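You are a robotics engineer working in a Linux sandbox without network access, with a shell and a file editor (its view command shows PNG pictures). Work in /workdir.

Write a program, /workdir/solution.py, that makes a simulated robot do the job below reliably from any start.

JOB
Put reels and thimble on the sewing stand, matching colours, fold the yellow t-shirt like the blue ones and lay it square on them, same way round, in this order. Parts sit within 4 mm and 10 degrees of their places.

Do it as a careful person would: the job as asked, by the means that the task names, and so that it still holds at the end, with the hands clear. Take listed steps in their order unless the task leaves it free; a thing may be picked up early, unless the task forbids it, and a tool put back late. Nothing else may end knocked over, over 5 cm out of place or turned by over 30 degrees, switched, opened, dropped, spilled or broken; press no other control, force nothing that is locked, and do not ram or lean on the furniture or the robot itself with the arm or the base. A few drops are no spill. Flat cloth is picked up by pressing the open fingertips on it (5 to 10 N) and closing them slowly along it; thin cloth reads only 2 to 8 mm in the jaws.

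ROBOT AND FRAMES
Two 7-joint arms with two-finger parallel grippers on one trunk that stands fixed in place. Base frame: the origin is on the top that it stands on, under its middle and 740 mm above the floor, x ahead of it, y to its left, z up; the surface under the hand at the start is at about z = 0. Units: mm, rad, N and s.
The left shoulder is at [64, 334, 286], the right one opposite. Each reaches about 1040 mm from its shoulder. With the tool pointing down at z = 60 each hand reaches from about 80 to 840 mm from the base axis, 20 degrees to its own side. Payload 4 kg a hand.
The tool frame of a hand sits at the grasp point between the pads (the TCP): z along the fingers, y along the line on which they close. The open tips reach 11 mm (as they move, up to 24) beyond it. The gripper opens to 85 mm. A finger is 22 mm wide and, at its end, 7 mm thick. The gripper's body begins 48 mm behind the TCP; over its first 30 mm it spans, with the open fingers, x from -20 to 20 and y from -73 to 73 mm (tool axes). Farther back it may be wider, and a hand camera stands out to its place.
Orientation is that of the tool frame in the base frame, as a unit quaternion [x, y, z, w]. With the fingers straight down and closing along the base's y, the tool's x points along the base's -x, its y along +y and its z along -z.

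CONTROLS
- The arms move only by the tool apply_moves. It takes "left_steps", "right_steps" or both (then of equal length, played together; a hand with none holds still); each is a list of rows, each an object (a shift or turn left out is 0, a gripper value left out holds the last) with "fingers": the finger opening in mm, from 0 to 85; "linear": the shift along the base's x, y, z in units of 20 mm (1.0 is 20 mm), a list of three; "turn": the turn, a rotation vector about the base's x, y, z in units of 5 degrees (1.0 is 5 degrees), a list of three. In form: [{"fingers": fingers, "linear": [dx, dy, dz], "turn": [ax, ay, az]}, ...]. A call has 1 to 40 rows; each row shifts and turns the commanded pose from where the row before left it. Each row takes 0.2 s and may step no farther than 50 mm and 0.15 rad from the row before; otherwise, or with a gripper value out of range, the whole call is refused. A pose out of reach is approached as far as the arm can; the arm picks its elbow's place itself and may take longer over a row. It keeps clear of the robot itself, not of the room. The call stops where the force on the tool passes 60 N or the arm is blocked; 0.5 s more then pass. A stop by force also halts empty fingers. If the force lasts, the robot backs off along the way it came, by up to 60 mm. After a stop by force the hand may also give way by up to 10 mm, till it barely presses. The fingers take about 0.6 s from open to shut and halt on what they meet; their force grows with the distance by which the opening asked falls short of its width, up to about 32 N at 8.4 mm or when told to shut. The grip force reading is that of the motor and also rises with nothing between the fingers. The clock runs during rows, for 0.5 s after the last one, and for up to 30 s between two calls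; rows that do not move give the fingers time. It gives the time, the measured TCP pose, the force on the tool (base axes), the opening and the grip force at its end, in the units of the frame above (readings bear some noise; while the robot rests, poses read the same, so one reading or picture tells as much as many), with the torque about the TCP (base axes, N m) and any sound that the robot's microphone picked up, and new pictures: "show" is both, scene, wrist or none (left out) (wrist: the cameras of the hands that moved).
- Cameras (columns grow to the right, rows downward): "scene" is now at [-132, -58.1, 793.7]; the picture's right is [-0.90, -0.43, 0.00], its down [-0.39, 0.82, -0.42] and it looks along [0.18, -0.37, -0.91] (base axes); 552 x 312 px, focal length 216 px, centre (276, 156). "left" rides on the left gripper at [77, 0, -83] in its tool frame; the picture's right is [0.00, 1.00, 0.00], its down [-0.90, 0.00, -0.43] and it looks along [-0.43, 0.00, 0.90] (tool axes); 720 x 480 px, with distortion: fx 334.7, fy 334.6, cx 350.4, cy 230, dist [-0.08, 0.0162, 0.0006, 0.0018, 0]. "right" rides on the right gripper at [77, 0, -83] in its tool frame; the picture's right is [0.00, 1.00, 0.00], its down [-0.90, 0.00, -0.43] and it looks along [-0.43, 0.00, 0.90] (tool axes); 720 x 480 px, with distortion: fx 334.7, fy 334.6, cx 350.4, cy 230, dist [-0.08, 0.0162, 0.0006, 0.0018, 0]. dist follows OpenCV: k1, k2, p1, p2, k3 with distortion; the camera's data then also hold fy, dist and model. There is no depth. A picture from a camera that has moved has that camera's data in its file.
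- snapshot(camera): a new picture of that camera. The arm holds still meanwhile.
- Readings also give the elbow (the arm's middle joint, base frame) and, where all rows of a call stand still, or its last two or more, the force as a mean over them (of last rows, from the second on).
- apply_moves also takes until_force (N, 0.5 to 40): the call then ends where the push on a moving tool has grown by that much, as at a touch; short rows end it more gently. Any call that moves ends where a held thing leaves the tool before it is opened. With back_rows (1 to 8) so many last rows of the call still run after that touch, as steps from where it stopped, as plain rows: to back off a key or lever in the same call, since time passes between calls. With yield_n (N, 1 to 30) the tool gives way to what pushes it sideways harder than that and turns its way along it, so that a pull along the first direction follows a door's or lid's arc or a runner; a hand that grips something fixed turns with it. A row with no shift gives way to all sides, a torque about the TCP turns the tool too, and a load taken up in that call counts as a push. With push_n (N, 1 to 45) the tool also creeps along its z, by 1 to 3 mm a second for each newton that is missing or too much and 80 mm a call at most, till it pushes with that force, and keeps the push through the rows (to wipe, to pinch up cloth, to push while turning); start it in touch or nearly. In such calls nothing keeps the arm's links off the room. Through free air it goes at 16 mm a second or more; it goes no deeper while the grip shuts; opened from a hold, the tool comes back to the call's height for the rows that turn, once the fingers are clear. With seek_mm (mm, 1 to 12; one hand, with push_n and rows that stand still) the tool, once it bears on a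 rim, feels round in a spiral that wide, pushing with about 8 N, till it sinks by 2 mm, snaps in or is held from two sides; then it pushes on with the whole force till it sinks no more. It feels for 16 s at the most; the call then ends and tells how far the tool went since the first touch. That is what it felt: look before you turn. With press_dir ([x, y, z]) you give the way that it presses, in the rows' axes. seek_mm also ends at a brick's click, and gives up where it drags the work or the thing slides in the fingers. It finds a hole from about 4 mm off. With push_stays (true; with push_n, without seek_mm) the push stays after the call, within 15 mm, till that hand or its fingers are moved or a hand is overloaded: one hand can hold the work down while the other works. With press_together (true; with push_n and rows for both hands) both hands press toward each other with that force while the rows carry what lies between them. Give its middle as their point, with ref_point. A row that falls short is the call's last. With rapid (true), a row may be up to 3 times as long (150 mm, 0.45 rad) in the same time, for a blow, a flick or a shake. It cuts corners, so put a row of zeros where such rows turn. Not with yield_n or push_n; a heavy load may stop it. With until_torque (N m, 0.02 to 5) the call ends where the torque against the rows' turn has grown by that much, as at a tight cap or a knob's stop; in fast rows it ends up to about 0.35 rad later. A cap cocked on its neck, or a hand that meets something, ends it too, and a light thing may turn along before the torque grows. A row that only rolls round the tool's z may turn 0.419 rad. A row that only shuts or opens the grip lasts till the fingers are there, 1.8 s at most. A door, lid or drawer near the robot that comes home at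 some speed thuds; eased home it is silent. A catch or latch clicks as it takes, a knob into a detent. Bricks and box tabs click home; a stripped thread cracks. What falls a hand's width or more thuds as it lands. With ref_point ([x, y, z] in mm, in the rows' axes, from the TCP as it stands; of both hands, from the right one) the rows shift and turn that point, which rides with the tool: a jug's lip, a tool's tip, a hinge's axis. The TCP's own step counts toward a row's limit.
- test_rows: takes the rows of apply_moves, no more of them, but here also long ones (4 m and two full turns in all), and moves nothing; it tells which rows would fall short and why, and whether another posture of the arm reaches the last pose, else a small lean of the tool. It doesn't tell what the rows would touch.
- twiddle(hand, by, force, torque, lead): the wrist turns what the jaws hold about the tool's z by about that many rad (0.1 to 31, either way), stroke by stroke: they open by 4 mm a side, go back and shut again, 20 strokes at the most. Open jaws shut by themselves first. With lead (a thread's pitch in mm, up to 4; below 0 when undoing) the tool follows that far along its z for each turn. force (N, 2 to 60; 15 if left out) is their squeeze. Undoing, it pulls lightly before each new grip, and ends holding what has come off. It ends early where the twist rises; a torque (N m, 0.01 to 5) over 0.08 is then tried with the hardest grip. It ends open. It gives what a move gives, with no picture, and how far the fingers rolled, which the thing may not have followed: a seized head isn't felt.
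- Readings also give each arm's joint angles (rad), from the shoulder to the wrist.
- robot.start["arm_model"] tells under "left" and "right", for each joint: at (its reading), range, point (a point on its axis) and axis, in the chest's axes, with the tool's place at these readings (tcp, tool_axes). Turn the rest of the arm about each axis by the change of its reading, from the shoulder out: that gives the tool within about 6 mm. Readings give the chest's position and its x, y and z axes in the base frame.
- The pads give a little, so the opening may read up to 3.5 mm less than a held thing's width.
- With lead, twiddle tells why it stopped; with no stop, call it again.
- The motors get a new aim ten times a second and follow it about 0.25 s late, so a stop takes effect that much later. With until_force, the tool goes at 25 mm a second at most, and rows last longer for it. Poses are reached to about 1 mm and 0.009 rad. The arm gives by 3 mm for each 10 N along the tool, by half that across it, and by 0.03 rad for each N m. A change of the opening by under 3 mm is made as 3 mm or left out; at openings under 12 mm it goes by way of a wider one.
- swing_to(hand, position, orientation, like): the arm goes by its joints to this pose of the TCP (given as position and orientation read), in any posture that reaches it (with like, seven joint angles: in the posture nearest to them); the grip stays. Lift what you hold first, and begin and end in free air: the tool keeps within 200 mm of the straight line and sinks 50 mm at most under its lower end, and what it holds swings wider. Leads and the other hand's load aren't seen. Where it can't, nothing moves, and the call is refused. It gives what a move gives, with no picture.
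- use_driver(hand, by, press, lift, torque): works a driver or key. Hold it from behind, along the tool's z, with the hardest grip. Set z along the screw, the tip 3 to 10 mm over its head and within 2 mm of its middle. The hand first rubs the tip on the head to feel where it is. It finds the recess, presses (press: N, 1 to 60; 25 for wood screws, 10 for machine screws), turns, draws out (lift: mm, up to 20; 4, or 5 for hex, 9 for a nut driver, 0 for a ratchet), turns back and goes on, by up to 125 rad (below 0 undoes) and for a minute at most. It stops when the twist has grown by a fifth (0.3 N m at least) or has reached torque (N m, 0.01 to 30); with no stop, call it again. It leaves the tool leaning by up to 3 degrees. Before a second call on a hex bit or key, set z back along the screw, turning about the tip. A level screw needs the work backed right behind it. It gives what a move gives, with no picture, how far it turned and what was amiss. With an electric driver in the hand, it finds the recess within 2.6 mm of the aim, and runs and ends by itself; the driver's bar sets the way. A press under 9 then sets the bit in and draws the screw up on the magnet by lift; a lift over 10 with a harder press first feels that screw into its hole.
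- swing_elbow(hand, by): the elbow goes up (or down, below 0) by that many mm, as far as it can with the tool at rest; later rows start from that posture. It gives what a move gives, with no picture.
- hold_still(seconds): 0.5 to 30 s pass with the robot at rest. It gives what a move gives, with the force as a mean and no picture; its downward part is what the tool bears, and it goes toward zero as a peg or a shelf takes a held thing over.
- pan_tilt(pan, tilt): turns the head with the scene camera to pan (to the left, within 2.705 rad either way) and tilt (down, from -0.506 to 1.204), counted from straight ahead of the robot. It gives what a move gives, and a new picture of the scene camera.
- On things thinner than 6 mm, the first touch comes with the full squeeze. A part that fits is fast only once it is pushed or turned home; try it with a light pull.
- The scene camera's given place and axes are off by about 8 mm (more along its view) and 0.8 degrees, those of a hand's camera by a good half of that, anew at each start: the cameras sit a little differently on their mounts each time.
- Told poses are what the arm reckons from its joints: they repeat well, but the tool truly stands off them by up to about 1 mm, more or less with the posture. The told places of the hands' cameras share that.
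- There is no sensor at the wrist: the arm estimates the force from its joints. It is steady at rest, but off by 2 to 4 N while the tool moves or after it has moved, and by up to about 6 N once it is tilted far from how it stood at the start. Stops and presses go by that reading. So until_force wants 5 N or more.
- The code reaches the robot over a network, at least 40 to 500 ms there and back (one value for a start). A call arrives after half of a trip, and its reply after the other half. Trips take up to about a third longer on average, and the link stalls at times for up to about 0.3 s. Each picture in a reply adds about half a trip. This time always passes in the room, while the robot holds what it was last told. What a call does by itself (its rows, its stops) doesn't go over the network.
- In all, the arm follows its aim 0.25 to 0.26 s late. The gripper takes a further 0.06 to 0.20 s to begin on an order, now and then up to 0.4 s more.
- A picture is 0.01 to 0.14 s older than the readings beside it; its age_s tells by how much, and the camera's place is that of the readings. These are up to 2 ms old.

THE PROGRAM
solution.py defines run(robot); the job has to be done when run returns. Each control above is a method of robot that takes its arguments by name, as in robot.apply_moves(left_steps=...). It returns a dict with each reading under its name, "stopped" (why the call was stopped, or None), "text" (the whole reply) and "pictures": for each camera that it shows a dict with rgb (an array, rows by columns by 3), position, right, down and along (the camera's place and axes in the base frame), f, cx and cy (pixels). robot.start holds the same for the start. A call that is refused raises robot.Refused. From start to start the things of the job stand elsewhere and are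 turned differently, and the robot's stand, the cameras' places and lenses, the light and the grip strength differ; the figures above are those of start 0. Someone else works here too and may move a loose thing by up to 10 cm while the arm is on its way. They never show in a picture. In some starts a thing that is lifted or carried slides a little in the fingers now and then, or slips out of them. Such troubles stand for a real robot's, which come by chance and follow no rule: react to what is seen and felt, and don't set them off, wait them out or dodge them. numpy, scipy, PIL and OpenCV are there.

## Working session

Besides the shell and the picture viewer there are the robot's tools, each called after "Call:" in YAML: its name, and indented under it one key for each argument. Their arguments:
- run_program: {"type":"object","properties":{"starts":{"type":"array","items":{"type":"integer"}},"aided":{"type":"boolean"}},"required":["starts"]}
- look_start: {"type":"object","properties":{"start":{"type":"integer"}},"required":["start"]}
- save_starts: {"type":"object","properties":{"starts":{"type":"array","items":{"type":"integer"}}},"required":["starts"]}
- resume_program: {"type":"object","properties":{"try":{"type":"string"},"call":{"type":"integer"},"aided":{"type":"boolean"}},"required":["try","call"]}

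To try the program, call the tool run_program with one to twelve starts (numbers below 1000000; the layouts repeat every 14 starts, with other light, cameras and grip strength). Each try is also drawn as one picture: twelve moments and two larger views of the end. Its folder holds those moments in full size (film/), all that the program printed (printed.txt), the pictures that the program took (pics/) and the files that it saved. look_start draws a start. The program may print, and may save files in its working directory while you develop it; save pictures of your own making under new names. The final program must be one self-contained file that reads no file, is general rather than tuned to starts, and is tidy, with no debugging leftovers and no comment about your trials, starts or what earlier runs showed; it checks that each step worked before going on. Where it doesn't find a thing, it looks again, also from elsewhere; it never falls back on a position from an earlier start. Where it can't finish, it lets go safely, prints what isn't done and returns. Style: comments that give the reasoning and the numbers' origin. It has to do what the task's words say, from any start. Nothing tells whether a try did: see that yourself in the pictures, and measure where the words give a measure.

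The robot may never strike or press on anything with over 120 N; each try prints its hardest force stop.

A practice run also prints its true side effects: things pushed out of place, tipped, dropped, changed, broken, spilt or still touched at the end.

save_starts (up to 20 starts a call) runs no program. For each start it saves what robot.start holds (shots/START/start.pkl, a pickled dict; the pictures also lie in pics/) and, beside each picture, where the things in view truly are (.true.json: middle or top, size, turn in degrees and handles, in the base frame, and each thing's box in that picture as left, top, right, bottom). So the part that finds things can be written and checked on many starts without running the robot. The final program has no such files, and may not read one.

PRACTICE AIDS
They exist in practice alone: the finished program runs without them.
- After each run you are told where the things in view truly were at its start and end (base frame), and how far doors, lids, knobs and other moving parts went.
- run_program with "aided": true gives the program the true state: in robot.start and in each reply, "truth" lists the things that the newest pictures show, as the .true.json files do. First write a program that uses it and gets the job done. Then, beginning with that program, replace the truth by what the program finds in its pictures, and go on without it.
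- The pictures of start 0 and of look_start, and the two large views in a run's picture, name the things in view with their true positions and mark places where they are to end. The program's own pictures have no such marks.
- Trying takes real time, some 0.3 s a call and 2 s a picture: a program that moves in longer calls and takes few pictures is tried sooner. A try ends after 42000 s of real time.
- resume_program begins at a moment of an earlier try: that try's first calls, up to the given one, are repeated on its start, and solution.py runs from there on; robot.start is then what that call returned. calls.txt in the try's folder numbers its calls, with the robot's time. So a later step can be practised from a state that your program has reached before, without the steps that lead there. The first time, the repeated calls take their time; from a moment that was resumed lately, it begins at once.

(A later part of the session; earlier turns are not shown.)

```bash
cd /workdir && cat src/g_outline.py src/h_pair.py src/i_shirt.py
```

```text
# ---------------------------------------------------------------- seeing the shirts

# A shirt's frame has its origin at the back of the neck, x across and y toward the collar.
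# One side of its outline, measured in pictures: neck, collar, shoulder, sleeve and cuff.
SHOULDER = np.array([(0, 2, 0), (30, 4, 0), (51, 11, 0), (60, 2, 0), (89, -13, 0), (150, -39, 0),
                     (200, -69, 0), (245, -99, 0), (205, -165, 0)], float)
SHIRT_LENGTH, SHIRT_HALF = 405.0, 155.0     # from the neck to the hem, and to the side seam
FOLD_LENGTH, FOLD_HALF = 201.0, 89.0        # the same for a folded blue shirt


def top_edge(left, right):
    """The outline from one shoulder to the other, as far out as these distances from the middle."""
    return np.vstack([SHOULDER[SHOULDER[:, 0] <= left][:0:-1] * (-1, 1, 1), SHOULDER[SHOULDER[:, 0] <= right]])


def on_shoulder(x, inside=0.0):
    return vec(x, np.interp(abs(x), *SHOULDER.T[:2]) - inside, 0)


def folded_edge(length, half):
    return np.array([(half, -25, 0), (half, -length, 0), (-half, -length, 0), (-half, -25, 0)])


COLLAR = top_edge(FOLD_HALF, FOLD_HALF)
FOLDED = np.vstack([COLLAR, folded_edge(FOLD_LENGTH, FOLD_HALF)])


class Patch:
    """The largest piece of cloth of one colour, as it looks from above."""

    def __init__(self, views, middle, kind, z=4.0, half=400):
        self.views, self.plan = views, Plan(views, middle, half, z=z)
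        mask = self.plan.patch(self.plan.kinds & kind > 0)
        self.points = self.plan.points[mask]
        self.area = len(self.points) * self.plan.cell ** 2
        if self.area < 4000:
            raise Trouble("a shirt is not to be seen")
        self.rim = self.plan.contour(mask)
        self.middle = (self.rim.min(0) + self.rim.max(0)) / 2
        cells = np.where(mask, ndimage.distance_transform_edt(mask) - 0.5, 0.5 - ndimage.distance_transform_edt(~mask))
        self.depths = np.float32(cells * self.plan.cell)

    def depth(self, points):
        """How far inside the outline points are."""
        return sample(self.depths, self.plan.cells(points))

    def fit(self, corners, poses, slack):
        """Which share of a clockwise edge lies within about `slack` mm of the outline, and runs along it."""
        points, along = outline(corners, 7, closed=False)
        inner, outer = (self.depth(placed(points + d * np.cross(along, UP), poses)) for d in (3, -3))
        return (np.exp(-((inner + outer) / 2 / slack) ** 2) * np.clip((inner - outer) / 6, 0, 1) ** 2).mean(-1)

    def match(self, corners, slack):
        """The shirt's frame in which a part of its outline fits best, and how well."""
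        poses = np.array([(*p[:2], yaw) for p in self.rim[::len(self.rim) // 300 + 1] for yaw in np.arange(0, 6.28, 0.08)])
        fits = [self.refit(corners, pose, slack) for pose in peaks(poses, self.fit(corners, poses, 2 * slack), 0.05, 25)[:4]]
        return max(fits, key=lambda fit: fit[1])

    def refit(self, corners, pose, slack):
        return climb(lambda poses: self.fit(corners, poses, slack), pose, (10, 10, 0.08))

    def shoulder(self, pose, side):
        """How far from the middle one shoulder makes the outline, and how far out there is cloth on its line."""
        xs = np.arange(65, 250, 5)
        depth = self.depth(placed([on_shoulder(side * x) for x in xs], pose))
        return [xs[np.argmax(np.append(ended[:-1], True))] for ended in (np.abs(depth) > 7, depth < -7)]

    def neckline(self, pose):
        """How dark a line runs 22 to 58 mm under the neck: the front has its collar there, the back is plain."""
        points = placed(combinations(np.arange(-28, 29), np.arange(-64, -15), [self.plan.z]).reshape(57, -1, 3), pose)
        view, = nearest_views(self.views, points.mean((0, 1)))
        light = cv2.GaussianBlur(sample(view.colour, view.project(points))[..., 2], (0, 0), 0.6, sigmaY=3)
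        valleys = np.minimum(light[:, :-10], light[:, 10:]) - light[:, 5:-5]
        return np.median(valleys.max(1))


# ---------------------------------------------------------------- cloth in two hands

# Both hands, as the ends of a line: they are `half` mm to either side of (x, y, z) and face along
# `angle`, with the fingertips trailing by `lean` and the left hand `rise` mm above the middle.
Line = namedtuple("Line", "x y z angle half lean rise", defaults=(0, 0))
LEVEL = (25, 1, 3)      # firmness that keeps both fingertips equally high
LOOSE = (1, 1, 3)


def ends(lines, hand):
    x, y, z, angle, half, _, rise = np.moveaxis(np.asarray(lines, float), -1, 0)
    return np.stack([x, y, z], -1) + SIDE[hand] * np.stack([-half * np.sin(angle), half * np.cos(angle), rise], -1)


def line_through(left, right, trailing=np.zeros(3)):
    across = (left - right) / 2
    angle = wrap(bearing(across) - np.pi / 2)
    return Line(*(left + right) / 2, angle, norm(across[:2]), -trailing @ toward(angle), across[2])


def laid_out(lines, poses):
    """Lines that are given in a shirt's frame, for the shirt at one pose or at many."""
    lines, poses = np.asarray(lines, float), np.asarray(poses, float)
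    result = lines + np.zeros(poses.shape[:-1] + (1, 1))
    result[..., :3], result[..., 3] = placed(lines[:, :3], poses), wrap(lines[:, 3] + poses[..., 2:])
    return result


class Pair:
    """Pinches cloth and carries it in both hands."""

    def __init__(self, scene):
        self.body, self.table = scene.body, scene.table
        self.yaws = dict.fromkeys(HANDS, 0.0)   # where each hand's camera is, counted from the line's angle

    def line(self):
        return line_through(*(self.body.position(h, BITE) for h in HANDS))

    def holds(self, hand):
        return 0.6 < self.body.opening(hand) < 22

    def keys(self, lines, yaws=None, fingers=None, firm=LOOSE):
        return {h: [Key(ends(line, h), turn(UP, line[3]) @ turn(Y, line[5]) @ leaning(yaw), fingers, firm, BITE)
                    for line in lines] for h, yaw in (yaws or self.yaws).items()}

    def sweep(self, first, last):
        """Lines from one to another, bowed out so that hands and hanging cloth pass in front of mast and feet."""
        first, last = vec(*first), vec(*last)
        count = int(max(abs(last[3] - first[3]) / 0.5, norm(last[:2] - first[:2]) / 110)) + 1
        lines, posts = np.linspace(first, last, count + 1)[1:], np.array(self.body.room.fixed)[:, :2]
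        for line in lines[:-1]:
            while norm(np.linspace(ends(line, "left"), ends(line, "right"), 7)[:, None, :2] - posts).min() < 190:
                line[0] += 10
        return list(lines)

    # ---- planning

    def awkward(self, lines):
        """A quick measure of how hard some lines are to reach, good enough to rank thousands of sites."""
        cost = (np.maximum(np.abs(lines[..., 3]) - 1.3, 0) / 0.5) ** 4  # beyond a right angle the arms cross
        for hand, arm in self.body.arm.items():
            points = ends(lines, hand)
            near, far = norm(points[..., :2] - arm.shoulder[:2]), norm(points + 150 * UP - arm.shoulder)
            cost += (np.maximum(290 - near, 0) / 120) ** 4 + (np.maximum(far - 700, 0) / 230) ** 4
            cost += (np.maximum(80 - self.body.room.gap(points + 90 * UP), 0) / 30) ** 2
            cost += (np.maximum(150 - points[..., 0], 0) / 30) ** 2  # in front of mast and feet
        return cost.sum(-1)

    def sites(self, path, shape):
        """The two best places at which to lay cloth along a path, as (cost, lines).  The rows of `shape` give,
        for some y of the shirt's frame, the cloth's half width and how little an overlap matters there, in mm."""
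        along, halves, spares = np.transpose(shape)
        cloth = np.array([(s * np.interp(y, along, halves), y, 0) for s in np.linspace(-1, 1, 9)
                          for y in np.linspace(along[0], along[-1], 6)])
        floor = Plan([], self.table.middle, 900, cell=10.0, z=10.0)
        free = np.float32(np.minimum(self.body.room.gap(floor.points), self.table.inside(floor.points) + self.table.RIM))
        poses = self.table.spots(15, np.linspace(-0.7, 0.7, 9) - path[-1].angle, margin=-10)
        poses = poses[poses[:, 0] > 100]
        gaps = sample(free, floor.cells(placed(cloth, poses))) + np.interp(cloth[:, 1], along, spares)
        costs = ((np.maximum(20 - gaps, 0) / 15) ** 2 + (np.maximum(80 - gaps, 0) / 200) ** 2).sum(1)
        roomy = costs < costs.min() + 30
        lines = laid_out(path, poses[roomy])
        costs = costs[roomy] + self.awkward(lines)
        return [(costs[k], lines[k]) for k in np.argsort(costs)[:2]]

    def route(self, take, middle, start):
        """Lines that peel cloth up toward its middle and carry it, hanging, to where its laying starts."""
        take, start = Line(*take), Line(*start)
        x, y = (middle[:2] + take[:2]) / 2
        top = start._replace(x=max(x, take.x), y=y, z=start.z + 25, angle=take.angle)
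        return [take._replace(x=x, y=y, z=take.z + 130, half=start.half), top, *self.sweep(top, start)]

    def choose(self, options, middle, twist):
        """The easiest of some (cost, line to pinch, lines to lay); the fingers close at `twist` to the line."""
        options = sorted(((cost + self.awkward(take[None]) + 0.3 * abs(take[3] - lay[0][3]), take, lay)
                          for cost, take, lay in options), key=lambda option: option[0])
        plans = []
        for cost, take, lay in options:
            lines = [take, *self.route(take, middle, lay[0])[::-2][::-1], lay[len(lay) // 2], lay[-1]]
            for yaws in combinations(*[(twist, twist - np.pi)] * 2):
                bound, yaws = cheapest(plans)[0] - cost if plans else np.inf, dict(zip(HANDS, yaws))
                plans.append((cost + self.body.effort(self.keys(lines, yaws), bound), yaws, take, lay))
            log('   OPTION', round(cost, 2), np.array([p[0] for p in plans[-4:]]), take, lay[-1])
        _, self.yaws, take, lay = cheapest(plans)
        return Line(*take), lay

    # ---- moving

    def pinch(self, grips):
        """Sets the open fingertips on cloth that lies at each key's height, and shuts them."""
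        body = self.body
        body.move({h: [key._replace(p=key.p + z * UP) for z in (110, 40)] for h, key in grips.items()})
        rows = {}
        for h, key in grips.items():
            # The lowest corner of the shut fingers is to graze what lies under the cloth.
            depth = body.position(h, TIP - 0.5)[2] - 11 * abs(body.axes(h)[2, 0]) - key.p[2]
            steps = [(-0.4 * depth, key.fingers)] * 2 + [(-0.1 * depth, key.fingers)] * 2 + [(0.05, key.fingers)]
            steps += [(0.05, 0)] * 5 + [(5, 0)] * 2
            rows[h] = [{"linear": [0, 0, float(rise) / 20], "fingers": fingers} for rise, fingers in steps]
        body.play(rows)
        if not all(self.holds(h) for h in grips):
            self.let_go(grips)
            raise Trouble("the fingers shut on nothing")

    def take(self, line, opening):
        """Pinches with both hands at the ends of a line."""
        here, grips = self.line(), {h: keys[0] for h, keys in self.keys([line], fingers=opening, firm=LEVEL).items()}
        way = self.sweep(here._replace(half=max(here.half, 150)), line._replace(z=line.z + 200, half=max(line.half, 150)))
        self.body.move({h: [key._replace(p=ends(over, h), firm=LOOSE) for over in way[len(way) // 2 - 1:]]
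                        for h, key in grips.items()})
        self.pinch(grips)

    def lay(self, route, lines):
        """Carries the cloth along a route and lays it down."""
        self.body.move(self.keys(route))
        PEEK('hang')
        self.body.move(self.keys(lines[1:]), step=28)
        PEEK('laid')
        self.let_go(HANDS)

    def let_go(self, hands, opening=30):
        self.body.grip(hands, opening)
        self.body.move({h: Key(self.body.position(h, -50) + 30 * UP) for h in hands}, step=28)


# ---------------------------------------------------------------- folding

PRM = dict(slack=4, drag=0, lean=0.4, twist=np.pi / 2, open=36, half=0, end=[(20, 78, 0.5), (60, 52, 1)])


class Folding:
    """Spreads the yellow shirt, folds its hem under and folds its sides under while laying it on the pile."""

    def __init__(self, scene):
        self.scene, self.body, self.pair = scene, scene.body, Pair(scene)
        self.spot, self.pile, self.lane = None, None, None

    # ---- looking

    def roughly(self, name):
        if name not in self.body.room.things:
            self.scene.note_cloth(self.scene.survey())
        if name not in self.body.room.things:
            raise Trouble(f"the {name} is not to be seen")
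        return at(np.mean(self.body.room.things.pop(name), 0))

    def find_pile(self):
        spot = at(self.roughly("pile"), PILE_HEIGHT)
        patch = Patch([self.scene.look_at(spot, 0.0, 400, aims=(0.2, 0.2))], spot, BLUE, PILE_HEIGHT - 4, 260)
        self.pile, score = patch.match(FOLDED, 4)
        log('   PILE', self.pile * (1, 1, 57.3), round(score, 2))
        self.note_pile()

    def note_pile(self):
        spots = placed(combinations((-62, 0, 62), (-25, -78, -132, -185), [0]), self.pile)
        self.body.room.things["pile"] = [(x, y, 38, PILE_HEIGHT + 3) for x, y, _ in spots]

    def look(self):
        for _ in range(3):
            spot, self.spot = self.roughly("shirt") if self.spot is None else self.spot, None
            patch = Patch(self.scene.overlook(spot), spot, YELLOW)
            self.spot = patch.middle
            if norm(patch.middle - spot) < 70:
                break
        return patch

    # ---- spreading

    def find_lane(self):
        """The middle of a strip of the top, along y, on which either hand can trail the shirt."""
        poses = self.scene.table.spots(20, margin=60)
        strip = placed(combinations((-90, 0, 90), np.linspace(-230, 230, 7), [30]), poses)
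        gaps = np.minimum(self.body.room.gap(strip), self.scene.table.inside(strip))
        reach = self.pair.awkward(laid_out([Line(0, 0, 0, 0, 220), Line(0, 0, 0, 0, 0), Line(0, 0, 500, 0, -180)], poses))
        self.lane = poses[np.argmin(reach + ((np.maximum(50 - gaps, 0) / 50) ** 2).sum(1))]

    def grab(self, patch):
        """Takes the shirt anywhere, in one hand."""
        body = self.body
        spots = patch.points[::7]
        room = np.minimum(patch.depth(spots), 30) + 0.3 * np.minimum(body.room.gap(spots), 130)
        spot = spots[np.argmax(room - 0.02 * norm(spots - self.lane))]
        options = [(grip_cost(body, h, key) + 0.02 * norm(turn_between(body.axes(h), key.R)), h, key) for h in HANDS
                   for key in [Key(at(spot, 50), leaning(yaw), 45, LEVEL, BITE) for yaw in YAWS[::4]]]
        _, hand, key = cheapest(options)
        body.make_way(hand, [key])
        body.travel(hand, key._replace(p=at(spot, 160)), key)
        body.shift({hand: -50 * UP}, step=5, until_force=12)
        body.grip([hand], 0)
        if not self.pair.holds(hand):
            self.pair.let_go([hand])
            raise Trouble("the fingers shut on nothing")
        return hand

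    def trail(self, hand, length):
        """Lets the shirt hang from one hand and draws it along the lane; the other hand takes its far end."""
        body, other = self.body, OTHER[hand]

        def keys(*rows):
            return [Key(at(self.lane + SIDE[hand] * along * Y, z), DOWN, fingers, LOOSE, BITE) for along, z, fingers in rows]

        body.move({hand: keys((40, length - 170, None)), other: keys((-200, 240, None))})
        reply = body.move({hand: keys((-200, length + 30, None), (40, length - 110, None), (270, 170, None)),
                           other: keys((-450, 330, 85), (-300, 280, 85), (-120, 220, 85))}, show="wrist")
        points = Patch([self.scene.eyes.view(other, reply["pictures"][other])], self.lane, YELLOW).points
        away = norm(points - at(body.position(hand))) * ((points - body.position(hand))[:, 1] * SIDE[hand] < 0)
        end = at(points[away > away.max() - 8].mean(0))
        inward = unit(at(body.position(hand) - end))
        self.pair.pinch({other: Key(end + 5 * inward, leaning(bearing(inward) - SIDE[hand] * np.pi / 2), 30, LEVEL, BITE)})
        return other

    def stretch(self):
        """Pulls the hands apart till the cloth between them is taut; gives its length."""
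        body, pair = self.body, self.pair
        pair.yaws = dict.fromkeys(HANDS, 0.0)
        half = pair.line().half - 5
        body.move(pair.keys([Line(*self.lane[:2], 330, 0, half, 0)]))
        body.shift({h: SIDE[h] * max(280 - half, 1) * Y for h in HANDS}, step=4, until_force=6)
        return 2 * pair.line().half

    def spread(self, hand):
        """Lays the shirt down from a hold along its diagonal, which shows the collar and one sleeve."""
        hand = self.trail(hand, 330)
        for _ in range(3):
            hand = self.trail(hand, 500)
            length = self.stretch()
            log('   LENGTH', round(length))
            if length > 485:
                break
        half, options = length / 2 - 12, []
        for height in (25, 65, 105):
            # The shirt is drawn toward the robot.  Where the top is narrow, its last part is let down in a heap.
            path = [Line(0, y, z, -np.pi / 2, half) for y, z in ((-390, 360), (-270, 230), (0, height), (0, 24))]
            shape = [(height - 310, 140, 15), (-60, 240, 10), (10, 250, 10)]
            options += [(cost + height / 20, lines) for cost, lines in self.pair.sites(path, shape)]
        lines = cheapest((cost + self.body.effort(self.pair.keys(lines)), lines) for cost, lines in options)[1]
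        log('   DIAG', [round(o[0], 1) for o in options], lines[-2])
        self.spot = at(0.35 * lines[0] + 0.65 * lines[-1])
        self.pair.lay(self.pair.sweep(self.pair.line(), lines[0]), lines)

    # ---- folding

    def halve(self, pose, face, reaches, hem):
        """Hangs the shirt from its shoulders and lays it down hem first, then back over the hem, front up."""
        fold = (hem - SHIRT_LENGTH + 6) / 2

        def way(x, y, _):
            hang, flap, loose = SHIRT_LENGTH + y, y - fold, x - np.sign(x) * PRM['slack']
            return np.array([(loose, hem + 40 + PRM['drag'], hang + 30), (loose, hem - 40 + PRM['drag'], hang - 28), (loose, hem - 150, hang - 82),
                             (loose, fold - 3, flap + 12), (loose, y - flap / 2, 0.75 * flap), (x - np.sign(x), y, 20)]) * (face, 1, 1)

        shape, options = [(fold, 165, 0), (-120, 215, 10), (-35, 170, 0), (15, 100, 0)], []
        for order in (1, -1):
            spots = [on_shoulder(x, 8) for x in reaches[::order]]
            take = laid_out([line_through(*spots)], pose)[0]
            path = [line_through(*points) for points in zip(*(way(*spot) for spot in spots))]
            options += [(cost, take, lines) for cost, lines in self.pair.sites(path, shape)]
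        self.fold(pose, options, np.pi / 2, 30)

    def finish(self, pose, length):
        """Lifts the halved shirt along the line of one side fold and lays it on the pile, both sides under."""
        half, options = FOLD_HALF + PRM['half'], []
        ys = vec(on_shoulder(half, 14)[1], 14 - length)
        target = vec(*placed((0, (length - FOLD_LENGTH) / 2, 0), self.pile)[:2], self.pile[2])
        way = [(70, 370, 0), (-35, 250, 0), (-half - 3, 2 * half + 4, 0), (-40, 135, 0), *PRM['end'], (half, 22, 1)]
        for side, order in combinations((1, -1), (1, -1)):
            def line(x, z, lean):
                return line_through(*(vec(side * x, y, z) for y in ys[::int(order)]), -side * lean * PRM['lean'] * X)

            lines = laid_out([line(x, PILE_HEIGHT + z, lean) for x, z, lean in way], target)
            lines[:-1, 4] -= 2
            options.append((self.pair.awkward(lines), laid_out([line(half, 0, 0)], pose)[0], lines))
        self.fold(pose, options, PRM['twist'], PRM['open'])

    def fold(self, pose, options, twist, opening):
        middle = placed((0, -110, 0), pose)
        take, lines = self.pair.choose(options, middle, twist)
        self.pair.take(take, opening)
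        self.spot = at(lines[2] + lines[-1]) / 2
        self.pair.lay(self.pair.route(take, middle, lines[0]), lines)
```

```bash
cd /workdir && cat src/z_dev.py exp/c2.py tools/dryc.py tools/fake.py tools/ortho.py tools/ends.py tools/mk.sh tools/lib.py; ls runs | sed 's/_.*//' | uniq -c; ls exp pics | head -150
```

```text
# ================= development only
import os, time, json, builtins, pickle, traceback
np.set_printoptions(precision=1, suppress=True, linewidth=160)
_LOG = []
def log(*a):
    if not os.path.exists('.link'): return builtins.print(*a)
    if not _LOG: _LOG.append(open('log.txt', 'w'))
    builtins.print(*a, file=_LOG[0], flush=True)
T0 = time.time(); LIMIT = [1e9]
class TimeUp(BaseException): pass
class Spy:
    def __init__(s, robot):
        s._r = robot; s.start = robot.start; s.Refused = robot.Refused; s.n = 0; s.k = 0; s.truth = {}; s.t = robot.start.get('time_s', 0); s.tag = ''; s.st = {}
        if 'left_position' not in s.start: s.start = dict(s.start, **{k: v for k, v in robot.hold_still(seconds=0.5).items() if k != 'pictures'})
        if 'arm_model' not in s.start: s.start = dict(s.start, arm_model=ARM_MODEL)
        s.note(s.start); globals()['SPY'] = s
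    def note(s, r):
        s.st.update({k: v for k, v in r.items() if k.startswith(('left_', 'right_', 'head'))})
        for t in r.get('truth', []):
            if t['name'] == 'folded blue t-shirt' and t['centre'][2] < 20: continue
            s.truth[t['name']] = t
    def shirt(s):
        t = s.truth.get('yellow t-shirt')
        if t: log('   SHIRT', np.int_(t['own_corners']).tolist(), np.int_(t['neck']).tolist(), t['lies_open'], t['top_z'])
        return t
    def __getattr__(s, name):
        def f(**kw):
            t = time.time(); s.n += 1
            if t - T0 > LIMIT[0]: raise TimeUp()
            try: r = getattr(s._r, name)(**kw)
            except s.Refused as e:
                log(f'#{s.n} {name} REFUSED', e); raise
            s.note(r); who = [f.name for f in traceback.extract_stack()[:-1] if f.name not in ('call', 'play', 'move', 'shift', 'grip', 'snap', 'travel', 'look', '<listcomp>', '<dictcomp>', '<lambda>')][-1]
            hs = [h for h in HANDS if h + '_steps' in kw or kw.get('hand') == h]
            extra = [l[:170] for l in r['text'].split('\n') if not l.startswith(('time_s', 'left_', 'right_', 'chest', 'head', 'taken', 'stopped')) and 'joints allow' not in l]
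            if 'time_s' in r:
                n = len(kw.get(hs[0] + '_steps', [])) if hs else ''
                log(f"#{s.n} {who}{'' if name == 'apply_moves' else ':' + name} {n} t{r['time_s']:.0f} +{r['time_s'] - s.t:.1f} r{time.time() - t:.0f}",
                    *[f"{h[0]}:{np.round(r[h + '_position']).astype(int).tolist()} w{r[h + '_grip_width']} F{r[h + '_ft_force']} q{np.round(r[h + '_joint angles'], 1).tolist()}".replace(', ', ',') for h in hs],
                    (r['stopped'] or '').replace('the force on the tool changed by as much as was asked', 'TOUCH').split('; the commanded')[0][:150], extra or '')
                s.t = r['time_s']
            for cam, pic in r['pictures'].items():
                s.k += 1; nm = f'v{s.k:03d}_{cam}_{s.tag or who}'
                cv2.imwrite(nm + '.png', pic['rgb'][..., ::-1]); log(f'#{s.n} pic', nm)
                json.dump(dict(cam={k: (v.tolist() if hasattr(v, 'tolist') else v) for k, v in pic.items() if k != 'rgb'}, truth=s.truth, call=s.n, st=s.st, **({'fix': {h: EYES.fix[h].tolist() for h in HANDS}} if 'EYES' in globals() else {})), open(nm + '.json', 'w'))
            return r
        return f
ARM_MODEL = {'left': {'at': [0.83671, 0.64839, 0.11659, 0.72867, -0.07138, 1.76732, 2.38377], 'range': [[-3.05433, 3.05433], [-2.19911, 2.19911], [-3.05433, 3.05433], [0.03491, 2.53073], [-3.05433, 3.05433], [-2.04204, 2.04204], [-3.05433, 3.05433]], 'point': [[60.0, 330.0, -128.3], [64.0, 333.6, 0.0], [153.8, 243.5, 167.7], [234.6, 144.5, 335.0], [378.8, -0.6, 375.2], [454.2, -72.2, 395.9], [454.1, -72.3, 228.4]], 'axis': [[0.0, 0.0, -1.0], [0.7425, 0.6699, 0.0], [0.4045, -0.4484, 0.7971], [0.6754, 0.7341, 0.0702], [0.7124, -0.6741, 0.1952], [0.6872, 0.7264, 0.0002], [0.0001, 0.0002, -1.0]], 'slides': [False, False, False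, False, False, False, False], 'tcp': [454.1, -72.2, 86.4], 'tool_axes': [[-1.0, -0.0001, -0.0001], [-0.0001, 1.0, 0.0002], [0.0001, 0.0002, -1.0]]}, 'right': {'at': [-1.35577, 0.4105, 0.31556, 1.40848, -0.12531, 1.34355, -1.46398], 'range': [[-3.05433, 3.05433], [-2.19911, 2.19911], [-3.05433, 3.05433], [0.03491, 2.53073], [-3.05433, 3.05433], [-2.04204, 2.04204], [-3.05433, 3.05433]], 'point': [[60.0, -330.0, -128.3], [54.7, -331.1, 0.0], [66.4, -414.5, 192.9], [90.6, -497.0, 385.1], [75.7, -699.4, 337.1], [65.1, -802.1, 313.2], [64.9, -801.9, 145.7]], 'axis': [[0.0, 0.0, 1.0], [0.977, 0.2133, 0.0], [-0.0851, 0.3899, -0.9169], [0.9895, -0.0752, -0.1238], [0.1019, 0.9688, 0.2261], [0.9946, -0.1041, -0.0022], [0.0021, -0.001, 1.0]], 'slides': [False, False, False, False, False, False, False], 'tcp': [64.6, -801.8, 3.7], 'tool_axes': [[-1.0, -0.0025, 0.0021], [-0.0025, 1.0, 0.001], [-0.0021, 0.001, -1.0]]}}
def PEEK(tag):
    if os.path.exists('.link'):
        old, SPY.tag = SPY.tag, tag; SPY.snapshot(camera='scene'); SPY.tag = old; SPY.shirt()

def run(robot):
    global EYES
    LIMIT[0] = 4600
    n = int(os.getcwd().split('start')[-1]); k = STARTS.index(n)
    sc = Scene(Spy(robot)); b = sc.body; EYES = sc.eyes
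    sw = Sewing(sc, sc.explore()); out = [sw.run()]
    b.room.things['stand'] = [(*sw.stand.middle[:2], 72, 80)]
    F = Folding(sc)
    def look(tag):
        SPY.tag = tag; p = F.look(); SPY.tag = ''; SPY.shirt(); return p
    def collar(tag):
        patch = look(tag); t = SPY.shirt(); N = vec(*t['neck'])
        poses = np.array([(*N[:2], a) for a in np.arange(0, 6.28, .1)]); T = top_edge(89, 89)
        pose, score = max((patch.refit(T, p, 5) for p in poses[np.argsort(-patch.fit(T, poses, 14))[:4]]), key=lambda f: f[1])
        SPY.tag = 'close'; c = placed((0, -50, 0), pose); v = sc.look_at(c, 0, 290, [pose[2] + np.pi / 2], (.2, .2)); SPY.tag = ''
        far = patch.neckline(pose); patch = Patch(patch.views + [v], patch.middle, YELLOW); pose, score = patch.refit(T, pose, 5)
        K = (np.array(t['own_corners']) - at(pose)) @ turn(UP, pose[2]); face = 1 if K[3, 0] < K[2, 0] else -1
        sides = [patch.shoulder(pose, s) for s in (-1, 1)]
        log('   MATCH', pose, round(score, 2), 'face', face, round(far, 3), round(patch.neckline(pose), 3), np.array(sides).tolist()); out.append(f'{tag}:{score:.2f},{face},{sides[0][0]},{sides[1][0]}')
        return patch, pose, score, face, sides
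    try:
        SPY.tag = 'pile'; F.find_pile(); patch = look('heap'); F.find_lane(); stage = 'heap'; lays = 0
        while True:
          try:
            if stage == 'heap':
                F.spread(F.grab(patch)); stage = 'diag'; lays = 0
            patch, pose, score, face, sides = collar(stage)
            if score < 0.35: stage = 'heap'; continue
            if stage == 'lay2': break
            hold = (115, 130, 145)[k % 3]; clean = min(s[0] for s in sides)
            if lays and (clean >= 125 or lays > 1):
                hold = max(min(hold, clean - 12), 100); PRM.update(slack=(1, 5)[k % 2], drag=(0, 50)[k // 2 % 2])
                F.halve(pose, face, (-hold, hold), -17); stage = 'lay2'
            else:
                PRM.update(slack=(5, 1)[k % 2], drag=(50, 0)[k // 2 % 2])
                F.halve(pose, face, [s * (120 if c >= 145 else min(e - 12, 180)) for s, (c, e) in zip((-1, 1), sides)], -85); stage = 'lay1'
            lays += 1
          except Trouble as e:
            out.append(str(e)[:70]); log('   TROUBLE', e); F.pair.let_go(HANDS); b.unjam(); patch = look('after')
            if len(out) > 12: return
        Q = (patch.rim - at(pose)) @ turn(UP, pose[2]); Q = Q[(np.abs(Q[:, 0]) < 100) & (Q[:, 1] < -110)]; a, length = np.polyfit(Q[:, 0], -Q[:, 1], 1); pose[2] -= a
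        out.append((round(length), round(float(a), 2)))
        PRM.update(twist=0 if k % 4 == 3 else np.pi / 2, open=45 if k % 4 == 3 else 36, lean=(0.4, 0, 0.4)[k // 4], end=([(20, 78, .5), (60, 52, 1)], [(20, 105, .5), (62, 70, 1)])[k % 2])
        F.finish(pose, length); SPY.tag = 'end'
        c = placed((0, -95, 55), F.pile); sc.look_at(c, 0, 330, aims=(.2, .2)); SPY.shirt(); SPY.tag = 'aside'
        for a in (-1.0, 1.2): sc.look_at(c, 0.8, 300, [a])
    except (TimeUp, Trouble) as e: out.append(repr(e)[:150])
    finally: print(k, round(SPY.t), round(time.time() - T0), *out)
STARTS = [6, 9, 13, 2, 12, 3, 20, 23, 27, 16, 26, 8]
"""dry run of the cloth moves with a made-up shirt"""
exec(open('/workdir/tools/lib.py').read()); exec(open('/workdir/tools/fake.py').read()); exec(open('/workdir/tools/wdraw.py').read())
W = pickle.load(open('/workdir/tools/worlds.pkl', 'rb')); T = []
if not os.environ.get('LOG'): log = lambda *a: None
PRM.update(eval(os.environ.get('PRM', '{}')))
class P2:
    def __init__(s, views, middle, kind, *a): s.points = END[0] + ring(3)
    def depth(s, p): return p[:, 0] * 0 + 40
Patch = P2; END = [0]
FULL = np.vstack([top_edge(245, 245), [(160, -171, 0), (155, -209, 0), (-155, -209, 0), (-160, -171, 0)]])
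for arg in sys.argv[1:]:
    s, v = map(int, arg.split(':')); w = W[s]; f = Fake(s); t0 = time.time()
    rp = f.reply; f.reply = lambda text='': dict(rp(text), pictures={} if os.environ.get('LOG') == '2' else {h: None for h in HANDS})
    sc = Scene.__new__(Scene); b = sc.body = Body(f); sc.eyes = Eyes.__new__(Eyes); sc.eyes.view = lambda *a: None
    sc.table = tb = Table.__new__(Table); tb.edges, tb.walls, tb.middle = w['edges'], w['walls'], at(w['edges'].mean(0))
    b.room.low, b.room.high = tb.walls; b.room.things = dict(w['things']); f.room = b.room
    b.room.things['stand'] = [(*w['things']['stand'][0][:2], 72, 90)]
    sc.survey(); f.t = 0; f.bad = []
    if os.environ.get('LOG'):
        cl = b.call
        def call(c, **k):
            r = cl(c, **k); who = [x.name for x in traceback.extract_stack() if x.name not in ('call', 'play', 'move', 'shift', 'grip', 'travel', 'raise_elbow')][-1]
            print(c[:5], who, len(k.get('left_steps', k.get('right_steps', []))), round(f.t), *[f'{np.int_(b.position(h)).tolist()} {np.round(b.joints(h), 1).tolist()}'.replace(', ', ',') for h in HANDS], r['text'][6:].replace('\n', ' ')); return r
        b.call = call
    F = Folding(sc); F.pile = w['pile'].copy()
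    if s == 13: F.pile = vec(*placed((0, -207, 0), F.pile)[:2], F.pile[2] + np.pi)
    F.note_pile(); heap = F.roughly('shirt'); im, px = draw_world(dict(w, things=b.room.things))
    def poly(P, c): cv2.polylines(im, [np.int32([px(p) for p in P])], True, c)
    LAY = []; lay = F.pair.lay; F.pair.lay = lambda r, L: (LAY.append(L), lay(r, L))
    tr = F.trail
    def trail(hand, length): END[0] = F.lane - SIDE[hand] * (20 if length < 400 else 220) * Y; return tr(hand, length)
    F.trail = trail
    def stage(n):
        print(' ', n, round(f.t), *f.bad, end=';'); f.bad = []
    print(arg, end='')
    try:
        sc.look_at(at(placed((0, -103, 0), F.pile), 42), 0, 400, aims=(.2, .2)); sc.overlook(heap); F.find_lane(); poly([F.lane + 230 * Y, F.lane - 230 * Y], (0, 0, 0)); END[0] = heap
        h = F.grab(P2(0, 0, 0)); stage('grab'); F.spread(h); stage('spread')
        L = LAY[-1]; u = unit(at(L[-1] - L[0])); sd = (1, -1)[v % 2]; vv = np.cross(UP, u) * sd; m = at(L[-1]); cut = 0.8 * (L[-2][2] - 25)
        poly([m + 255 * vv, m - 255 * vv, m - 110 * vv - (280 - cut) * u, m + 90 * vv - (220 - cut) * u], (255, 255, 0))
        pose = vec(*(m - (175 - cut) * u + 150 * vv)[:2], bearing(-0.69 * u + 0.72 * vv) - np.pi / 2)
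        for name, face, reaches, hem, col in (('lay1', (1, -1)[v // 2], (sd * 170, -sd * 120), -85, (0, 255, 255)), ('lay2', 1, (-125, 125), -17, (255, 0, 255))):
            sc.overlook(F.spot); F.halve(pose, face, reaches, hem); stage(name)
            L = LAY[-1]; u = unit(at(L[-1] - L[3])); pose = vec(*(at(L[-1]) + 42 * u)[:2], bearing(u) - np.pi / 2); poly(placed(FULL, pose), col)
        sc.overlook(F.spot); F.finish(pose, 209); stage('finish'); L = LAY[-1]
        for h, c in zip(HANDS, ((255, 0, 0), (0, 255, 0))): cv2.circle(im, px(ends(L[-1], h)), 4, c, -1)
    except Trouble as e: stage('TROUBLE ' + str(e))
    print(' cpu', round(time.time() - t0)); T.append(text(im[:, 60:], arg))
grid(T, 5 if len(T) != 12 else 4)
"""Offline kinematic stand-in for the robot (min-norm IK with clamping); exec after the src files."""
class Fake:
    class Refused(Exception): pass
    def __init__(s, start, verbose=True):
        s.start = pickle.load(open(f'/workdir/shots/{start}/start.pkl', 'rb')); s.verbose = verbose
        th = {}
        for c in ('scene', 'left', 'right'):
            for t in json.load(open(f'/workdir/shots/{start}/pics/000_{c}.true.json'))['things']: th[(t['name'], t['centre'][2])] = t
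        s.start['truth'] = list(th.values())
        s.arm = {h: Arm(h, s.start['arm_model'][h], vec(*s.start['chest position'])) for h in HANDS}
        s.q = {h: vec(*s.start[h + '_joint angles']) for h in HANDS}; s.w = {h: 85. for h in HANDS}; s.t = 0; s.bad = []; s.room = None
    def reply(s, text=''):
        r = dict(stopped=None, text='time_s' + text, time_s=s.t, pictures={})
        for h in HANDS:
            p, R, _ = s.arm[h].pose(s.q[h])
            r.update({h + '_position': p.tolist(), h + '_orientation': Rot.from_matrix(R).as_quat().tolist(), h + '_joint angles': s.q[h].tolist(),
                      h + '_grip_width': max(s.w[h], 3.), h + '_ft_force': [0, 0, 0]})
        return r
    def track(s, h, p, R):
        a = s.arm[h]; q = s.q[h].copy(); P = np.vstack([np.zeros(7), 1e-5 * np.eye(7)])
        for _ in range(12):
            t, M, _b = a.poses(q + P)
            e = np.hstack([(p - t) / 1000, Rot.from_matrix(R @ M.transpose(0, 2, 1)).as_rotvec() * 0.5])
            if norm(e[0]) < 1e-4: break
            J = -(e[1:] - e[0]).T / 1e-5
            d = J.T @ np.linalg.solve(J @ J.T + 1e-4 * np.eye(6), e[0])
            lock = (q + d > a.limits[:, 1]) & (q >= a.limits[:, 1]) | (q + d < a.limits[:, 0]) & (q <= a.limits[:, 0])
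            J[:, lock] = 0; d = J.T @ np.linalg.solve(J @ J.T + 1e-4 * np.eye(6), e[0])
            q = np.clip(q + np.clip(d, -.3, .3), *a.limits.T)
        dq = np.abs(q - s.q[h]).max(); s.q[h] = q
        return norm(e[0, :3]) * 1000, norm(e[0, 3:]) * 2, dq
    def apply_moves(s, left_steps=None, right_steps=None, **kw):
        rows = {h: r for h, r in zip(HANDS, (left_steps, right_steps)) if r}
        cmd = {h: s.arm[h].pose(s.q[h])[:2] for h in rows}; text = ''; gap = 1e9; wgap = 1e9; jump = 0
        for i in range(len(next(iter(rows.values())))):
            dt = 0.2
            for h, r in rows.items():
                d = vec(*r[i].get('linear', (0, 0, 0))) * 20; w = np.radians(vec(*r[i].get('turn', (0, 0, 0))) * 5); k = 3 if kw.get('rapid') else 1
                assert norm(d) <= 50 * k and norm(w) <= .15 * k and len(r) <= 40
                s.w[h] = r[i].get('fingers', s.w[h])
                cmd[h] = cmd[h][0] + d, Rot.from_rotvec(w).as_matrix() @ cmd[h][1]
                ep, er, dq = s.track(h, *cmd[h]); dt = max(dt, dq / 0.8); jump = max(jump, dq)
                if (ep > 3 or er > .03) and 'SHORT' not in text: text += f'\nSHORT {h} row {i} {ep:.0f}mm {er:.2f}rad q={np.round(s.q[h], 2).tolist()}'
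            s.t += dt
            B = [s.arm[h].pose(s.q[h])[2] for h in HANDS]; rad = s.arm['left'].radius
            G = norm(B[0][:, None] - B[1]) - rad[:, None] - rad
            if G.min() < gap: gap = G.min(); gw = '%d/%d' % np.unravel_index(G.argmin(), G.shape)
            for h, b in zip(HANDS, B) if s.room else ():
                G = (np.minimum(s.room.gap(b), b[:, 2]) - rad)[1:-2]
                if G.min() < wgap: wgap = G.min(); ww = f'{h[0]}{G.argmin() + 1}@' + ','.join(str(int(a)) for a in b[G.argmin() + 1])
        if gap < 0: text += f'\nARMS {gap:.0f} {gw}'
        if wgap < 0: text += f'\nROOM {wgap:.0f} {ww}'
        if jump > .6: text += f'\nJUMP {jump:.1f}'
        if text: s.bad.append(text.replace('\n', ' '))
        s.t += .6; r = s.reply(text)
        if 'until_force' in kw: r['stopped'] = 'the force on the tool changed by as much as was asked'
        return r
    def hold_still(s, **k): return s.reply()
    def pan_tilt(s, **k): return s.reply()
    def snapshot(s, **k): return dict(stopped=None, text='taken', pictures={})
    def swing_elbow(s, hand, by):
        p, R, _ = s.arm[hand].pose(s.q[hand]); s.q[hand] = s.arm[hand].elbow_up(p, R); s.track(hand, p, R); s.t += 1.5; return s.reply()
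    def swing_to(s, hand, position, orientation, like):
        s.q[hand] = vec(*like); s.track(hand, vec(*position), Rot.from_quat(orientation).as_matrix()); s.t += 5; return s.reply()
"""ortho.py run tags [starts] : rows = tries, columns = stages, top-down views"""
exec(open('/workdir/tools/lib.py').read())
class Rb:
    def __init__(s, st): s.start = dict(st, arm_model=ARM_MODEL); s.start['chest position'] = [0, 0, 285.7]
def replay(d):
    """all pictures of a try as corrected views"""
    out = []; eyes = None
    for f in sorted(glob.glob(d + '/v*.png')):
        j = json.load(open(f[:-4] + '.json')); _, cam, tag = os.path.basename(f)[:-4].split('_', 2)
        if eyes is None:
            eyes = Eyes.__new__(Eyes); eyes.body = Body(Rb(j['st'])); eyes.lights = {h: [] for h in HANDS}; eyes.leaflet = np.zeros((0, 3)); eyes.fix = {h: np.zeros(6) for h in HANDS}
        out.append((f, cam, tag, j, eyes))
    return out
def getview(rec):
    f, cam, tag, j, eyes = rec; eyes.body.state.update(j['st'])
    if 'fix' in j and cam in HANDS and not os.environ.get('REFIX'): eyes.fix[cam] = vec(*j['fix'][cam]); eyes.lights[cam] = [0] * 9
    return eyes.view(cam, dict(j['cam'], rgb=cv2.imread(f)[..., ::-1].copy()))
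def groups(d, tags=None):
    G = []
    for r in replay(d):
        if r[1] == 'scene' or (tags and r[2] not in tags): continue
        if G and G[-1][-1][2] == r[2] and r[3]['call'] - G[-1][-1][3]['call'] <= 1: G[-1].append(r)
        else: G.append([r])
    return G
def picture(views, mid, half, cell, z=4):
    W = []
    for v in views:
        w = copy(v); w.colour = v.rgb * (130 / np.median(v.rgb[np.abs(v.colour).max(2) < .1], 0)).astype(np.float32); W.append(w)
    p = Plan(W, mid, half, cell, z); return p, np.uint8(np.clip(p.colour, 0, 255)).copy()
def zoom(v, c, parts=(), half=60, k=2, label=''):
    uv = np.int32(np.clip(v.project(c), half, vec(720, 480) - half)); im = np.uint8(np.clip((v.rgb / np.percentile(v.rgb, 90)) ** .8 * 170, 0, 255))[uv[1] - half:uv[1] + half, uv[0] - half:uv[0] + half]
    im = cv2.resize(im, None, fx=k, fy=k, interpolation=cv2.INTER_CUBIC)
    for p in parts:
        for q in ((v.project(part_edges(v, p.name, p.centre[None], p.axis[None])).reshape(-1, 2) - uv + half + .5) * k).astype(int):
            if (q >= 0).all() and (q < len(im)).all(): im[q[1], q[0]] = (0, 255, 255)
    return text(im, label)
if __name__ == '__main__':
    run, tags = sys.argv[1], sys.argv[2].split(','); cell = float(os.environ.get('CELL', 2.2)); rows = []
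    ds = [f'/workdir/runs/{run}_start{s}' for s in sys.argv[3:]] or sorted(glob.glob(f'/workdir/runs/{run}_start*'), key=lambda d: int(d.split('start')[1]))
    for d in ds:
        row = []
        for g in groups(d, tags):
            t = g[-1][3]['truth'].get('yellow t-shirt'); V = [getview(r) for r in g]
            p = Plan(V, np.mean([v.ground(vec(350, 200)) for v in V], 0), 450, 6); m = p.patch(p.kinds == YELLOW); mid = (p.points[m].min(0) + p.points[m].max(0)) / 2 if m.any() else p.points.mean((0, 1))
            p, im = picture(V, mid, vec(*eval(os.environ.get('HALF', '250,270'))), cell, 50 if g[0][2] == 'end' else 4)
            im = im[::-1].copy()
            if t and not os.environ.get('PLAIN'):
                for k, c in zip('0123N', t['own_corners'] + [t['neck']]):
                    u = p.cells(vec(*c)); text(im, k, (u[0] - 4, len(im) - u[1] + 4), (255, 120, 255))
            row.append(text(im, f"{d.split('start')[1]} {g[0][2]} #{g[0][3]['call']}"))
        rows.append(row)
    if os.environ.get('COLS'): grid(sum(rows, []), int(os.environ['COLS']))
    else:
        n = max(map(len, rows)); grid(sum([r + [r[0] * 0] * (n - len(r)) for r in rows if r], []), n)
"""ends.py run starts... : the last fold from above (with the pile's outline) and from the side"""
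import sys; A = sys.argv[1:]
exec(open('/workdir/tools/ortho.py').read().split("if __name__")[0]); T = []
for s in A[1:]:
    for r in replay(f'/workdir/runs/{A[0]}_start{s}'):
        if r[2] not in os.environ.get('TAGS', 'end,aside').split(',') or r[1] == 'scene': continue
        v = getview(r); t = r[3]['truth']['folded blue t-shirt']; c = vec(*t['centre'][:2], 55); yaw = np.radians(t['yaw'])
        if r[2] == 'aside': T.append(cv2.resize(zoom(v, c, half=190, k=1, label=s), (380, 380))); continue
        P = placed(combinations(np.arange(190, -190, -1), np.arange(-190, 190), [58])[:, [1, 0, 2]].reshape(380, 380, 3), (*c[:2], yaw))
        im = np.uint8(np.clip(sample(v.rgb, v.project(P)) * 150 / np.median(v.rgb[np.abs(v.colour).max(2) < .1]), 0, 255))
        cv2.rectangle(im, (190 - 91, 190 - 110), (190 + 91, 190 + 110), (255, 0, 0)); y = r[3]['truth'].get('yellow t-shirt', {})
        T.append(text(im, f"{s} #{r[3]['call']} top {y.get('top_z')}"))
grid(T, int(os.environ.get('COLS', 3)))
#!/bin/bash
# mk.sh exp files... : development build
cd /workdir; cat src/[a-y]_*.py src/z_dev.py "$@" > solution.py; python3 -m py_compile solution.py && echo built
import glob, sys
for _f in sorted(glob.glob('/workdir/src/[a-z]_*.py')): exec(compile(open(_f).read(), _f, 'exec'))
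def load(f):
    """picture saved by Spy -> View, json"""
    f = f.rsplit('.', 1)[0]; j = json.load(open(f + '.json')); pic = dict(j['cam'], rgb=cv2.imread(f + '.png')[..., ::-1].copy())
    return View(pic), j
def tool(st, h): return vec(*st[h + '_position']), Rot.from_quat(st[h + '_orientation']).as_matrix()
def grid(T, cols, out='/workdir/pics/m.png'):
    H = max(t.shape[0] for t in T); W = max(t.shape[1] for t in T)
    T = [np.pad(np.uint8(np.clip(t, 0, 255)), ((0, H - t.shape[0] + 2), (0, W - t.shape[1] + 2), (0, 0))) for t in T]
    while len(T) % cols: T.append(T[0] * 0)
    cv2.imwrite(out, np.vstack([np.hstack(T[i:i + cols]) for i in range(0, len(T), cols)])[..., ::-1])
def text(im, s, p=(3, 13), c=(255, 255, 255)):
    p = tuple(int(a) for a in p); cv2.putText(im, s, p, 0, 0.42, (0, 0, 0), 3); cv2.putText(im, s, p, 0, 0.42, c, 1); return im
      1 003
      1 004
      4 005
      8 006
      4 007
      6 008
     12 009
     12 010
     12 011
      8 012
     12 013
      8 014
     12 015
      1 016
      1 017
     12 018
exp:
c1.py
c2.py
common.py
e1.py
e2.py
e3.py
e4.py
e5.py
e6.py
e7.py
e8.py
olddev.py
r1.py
r2.py
s1.py

pics:
all_scene.png
m.png
m1.png
```

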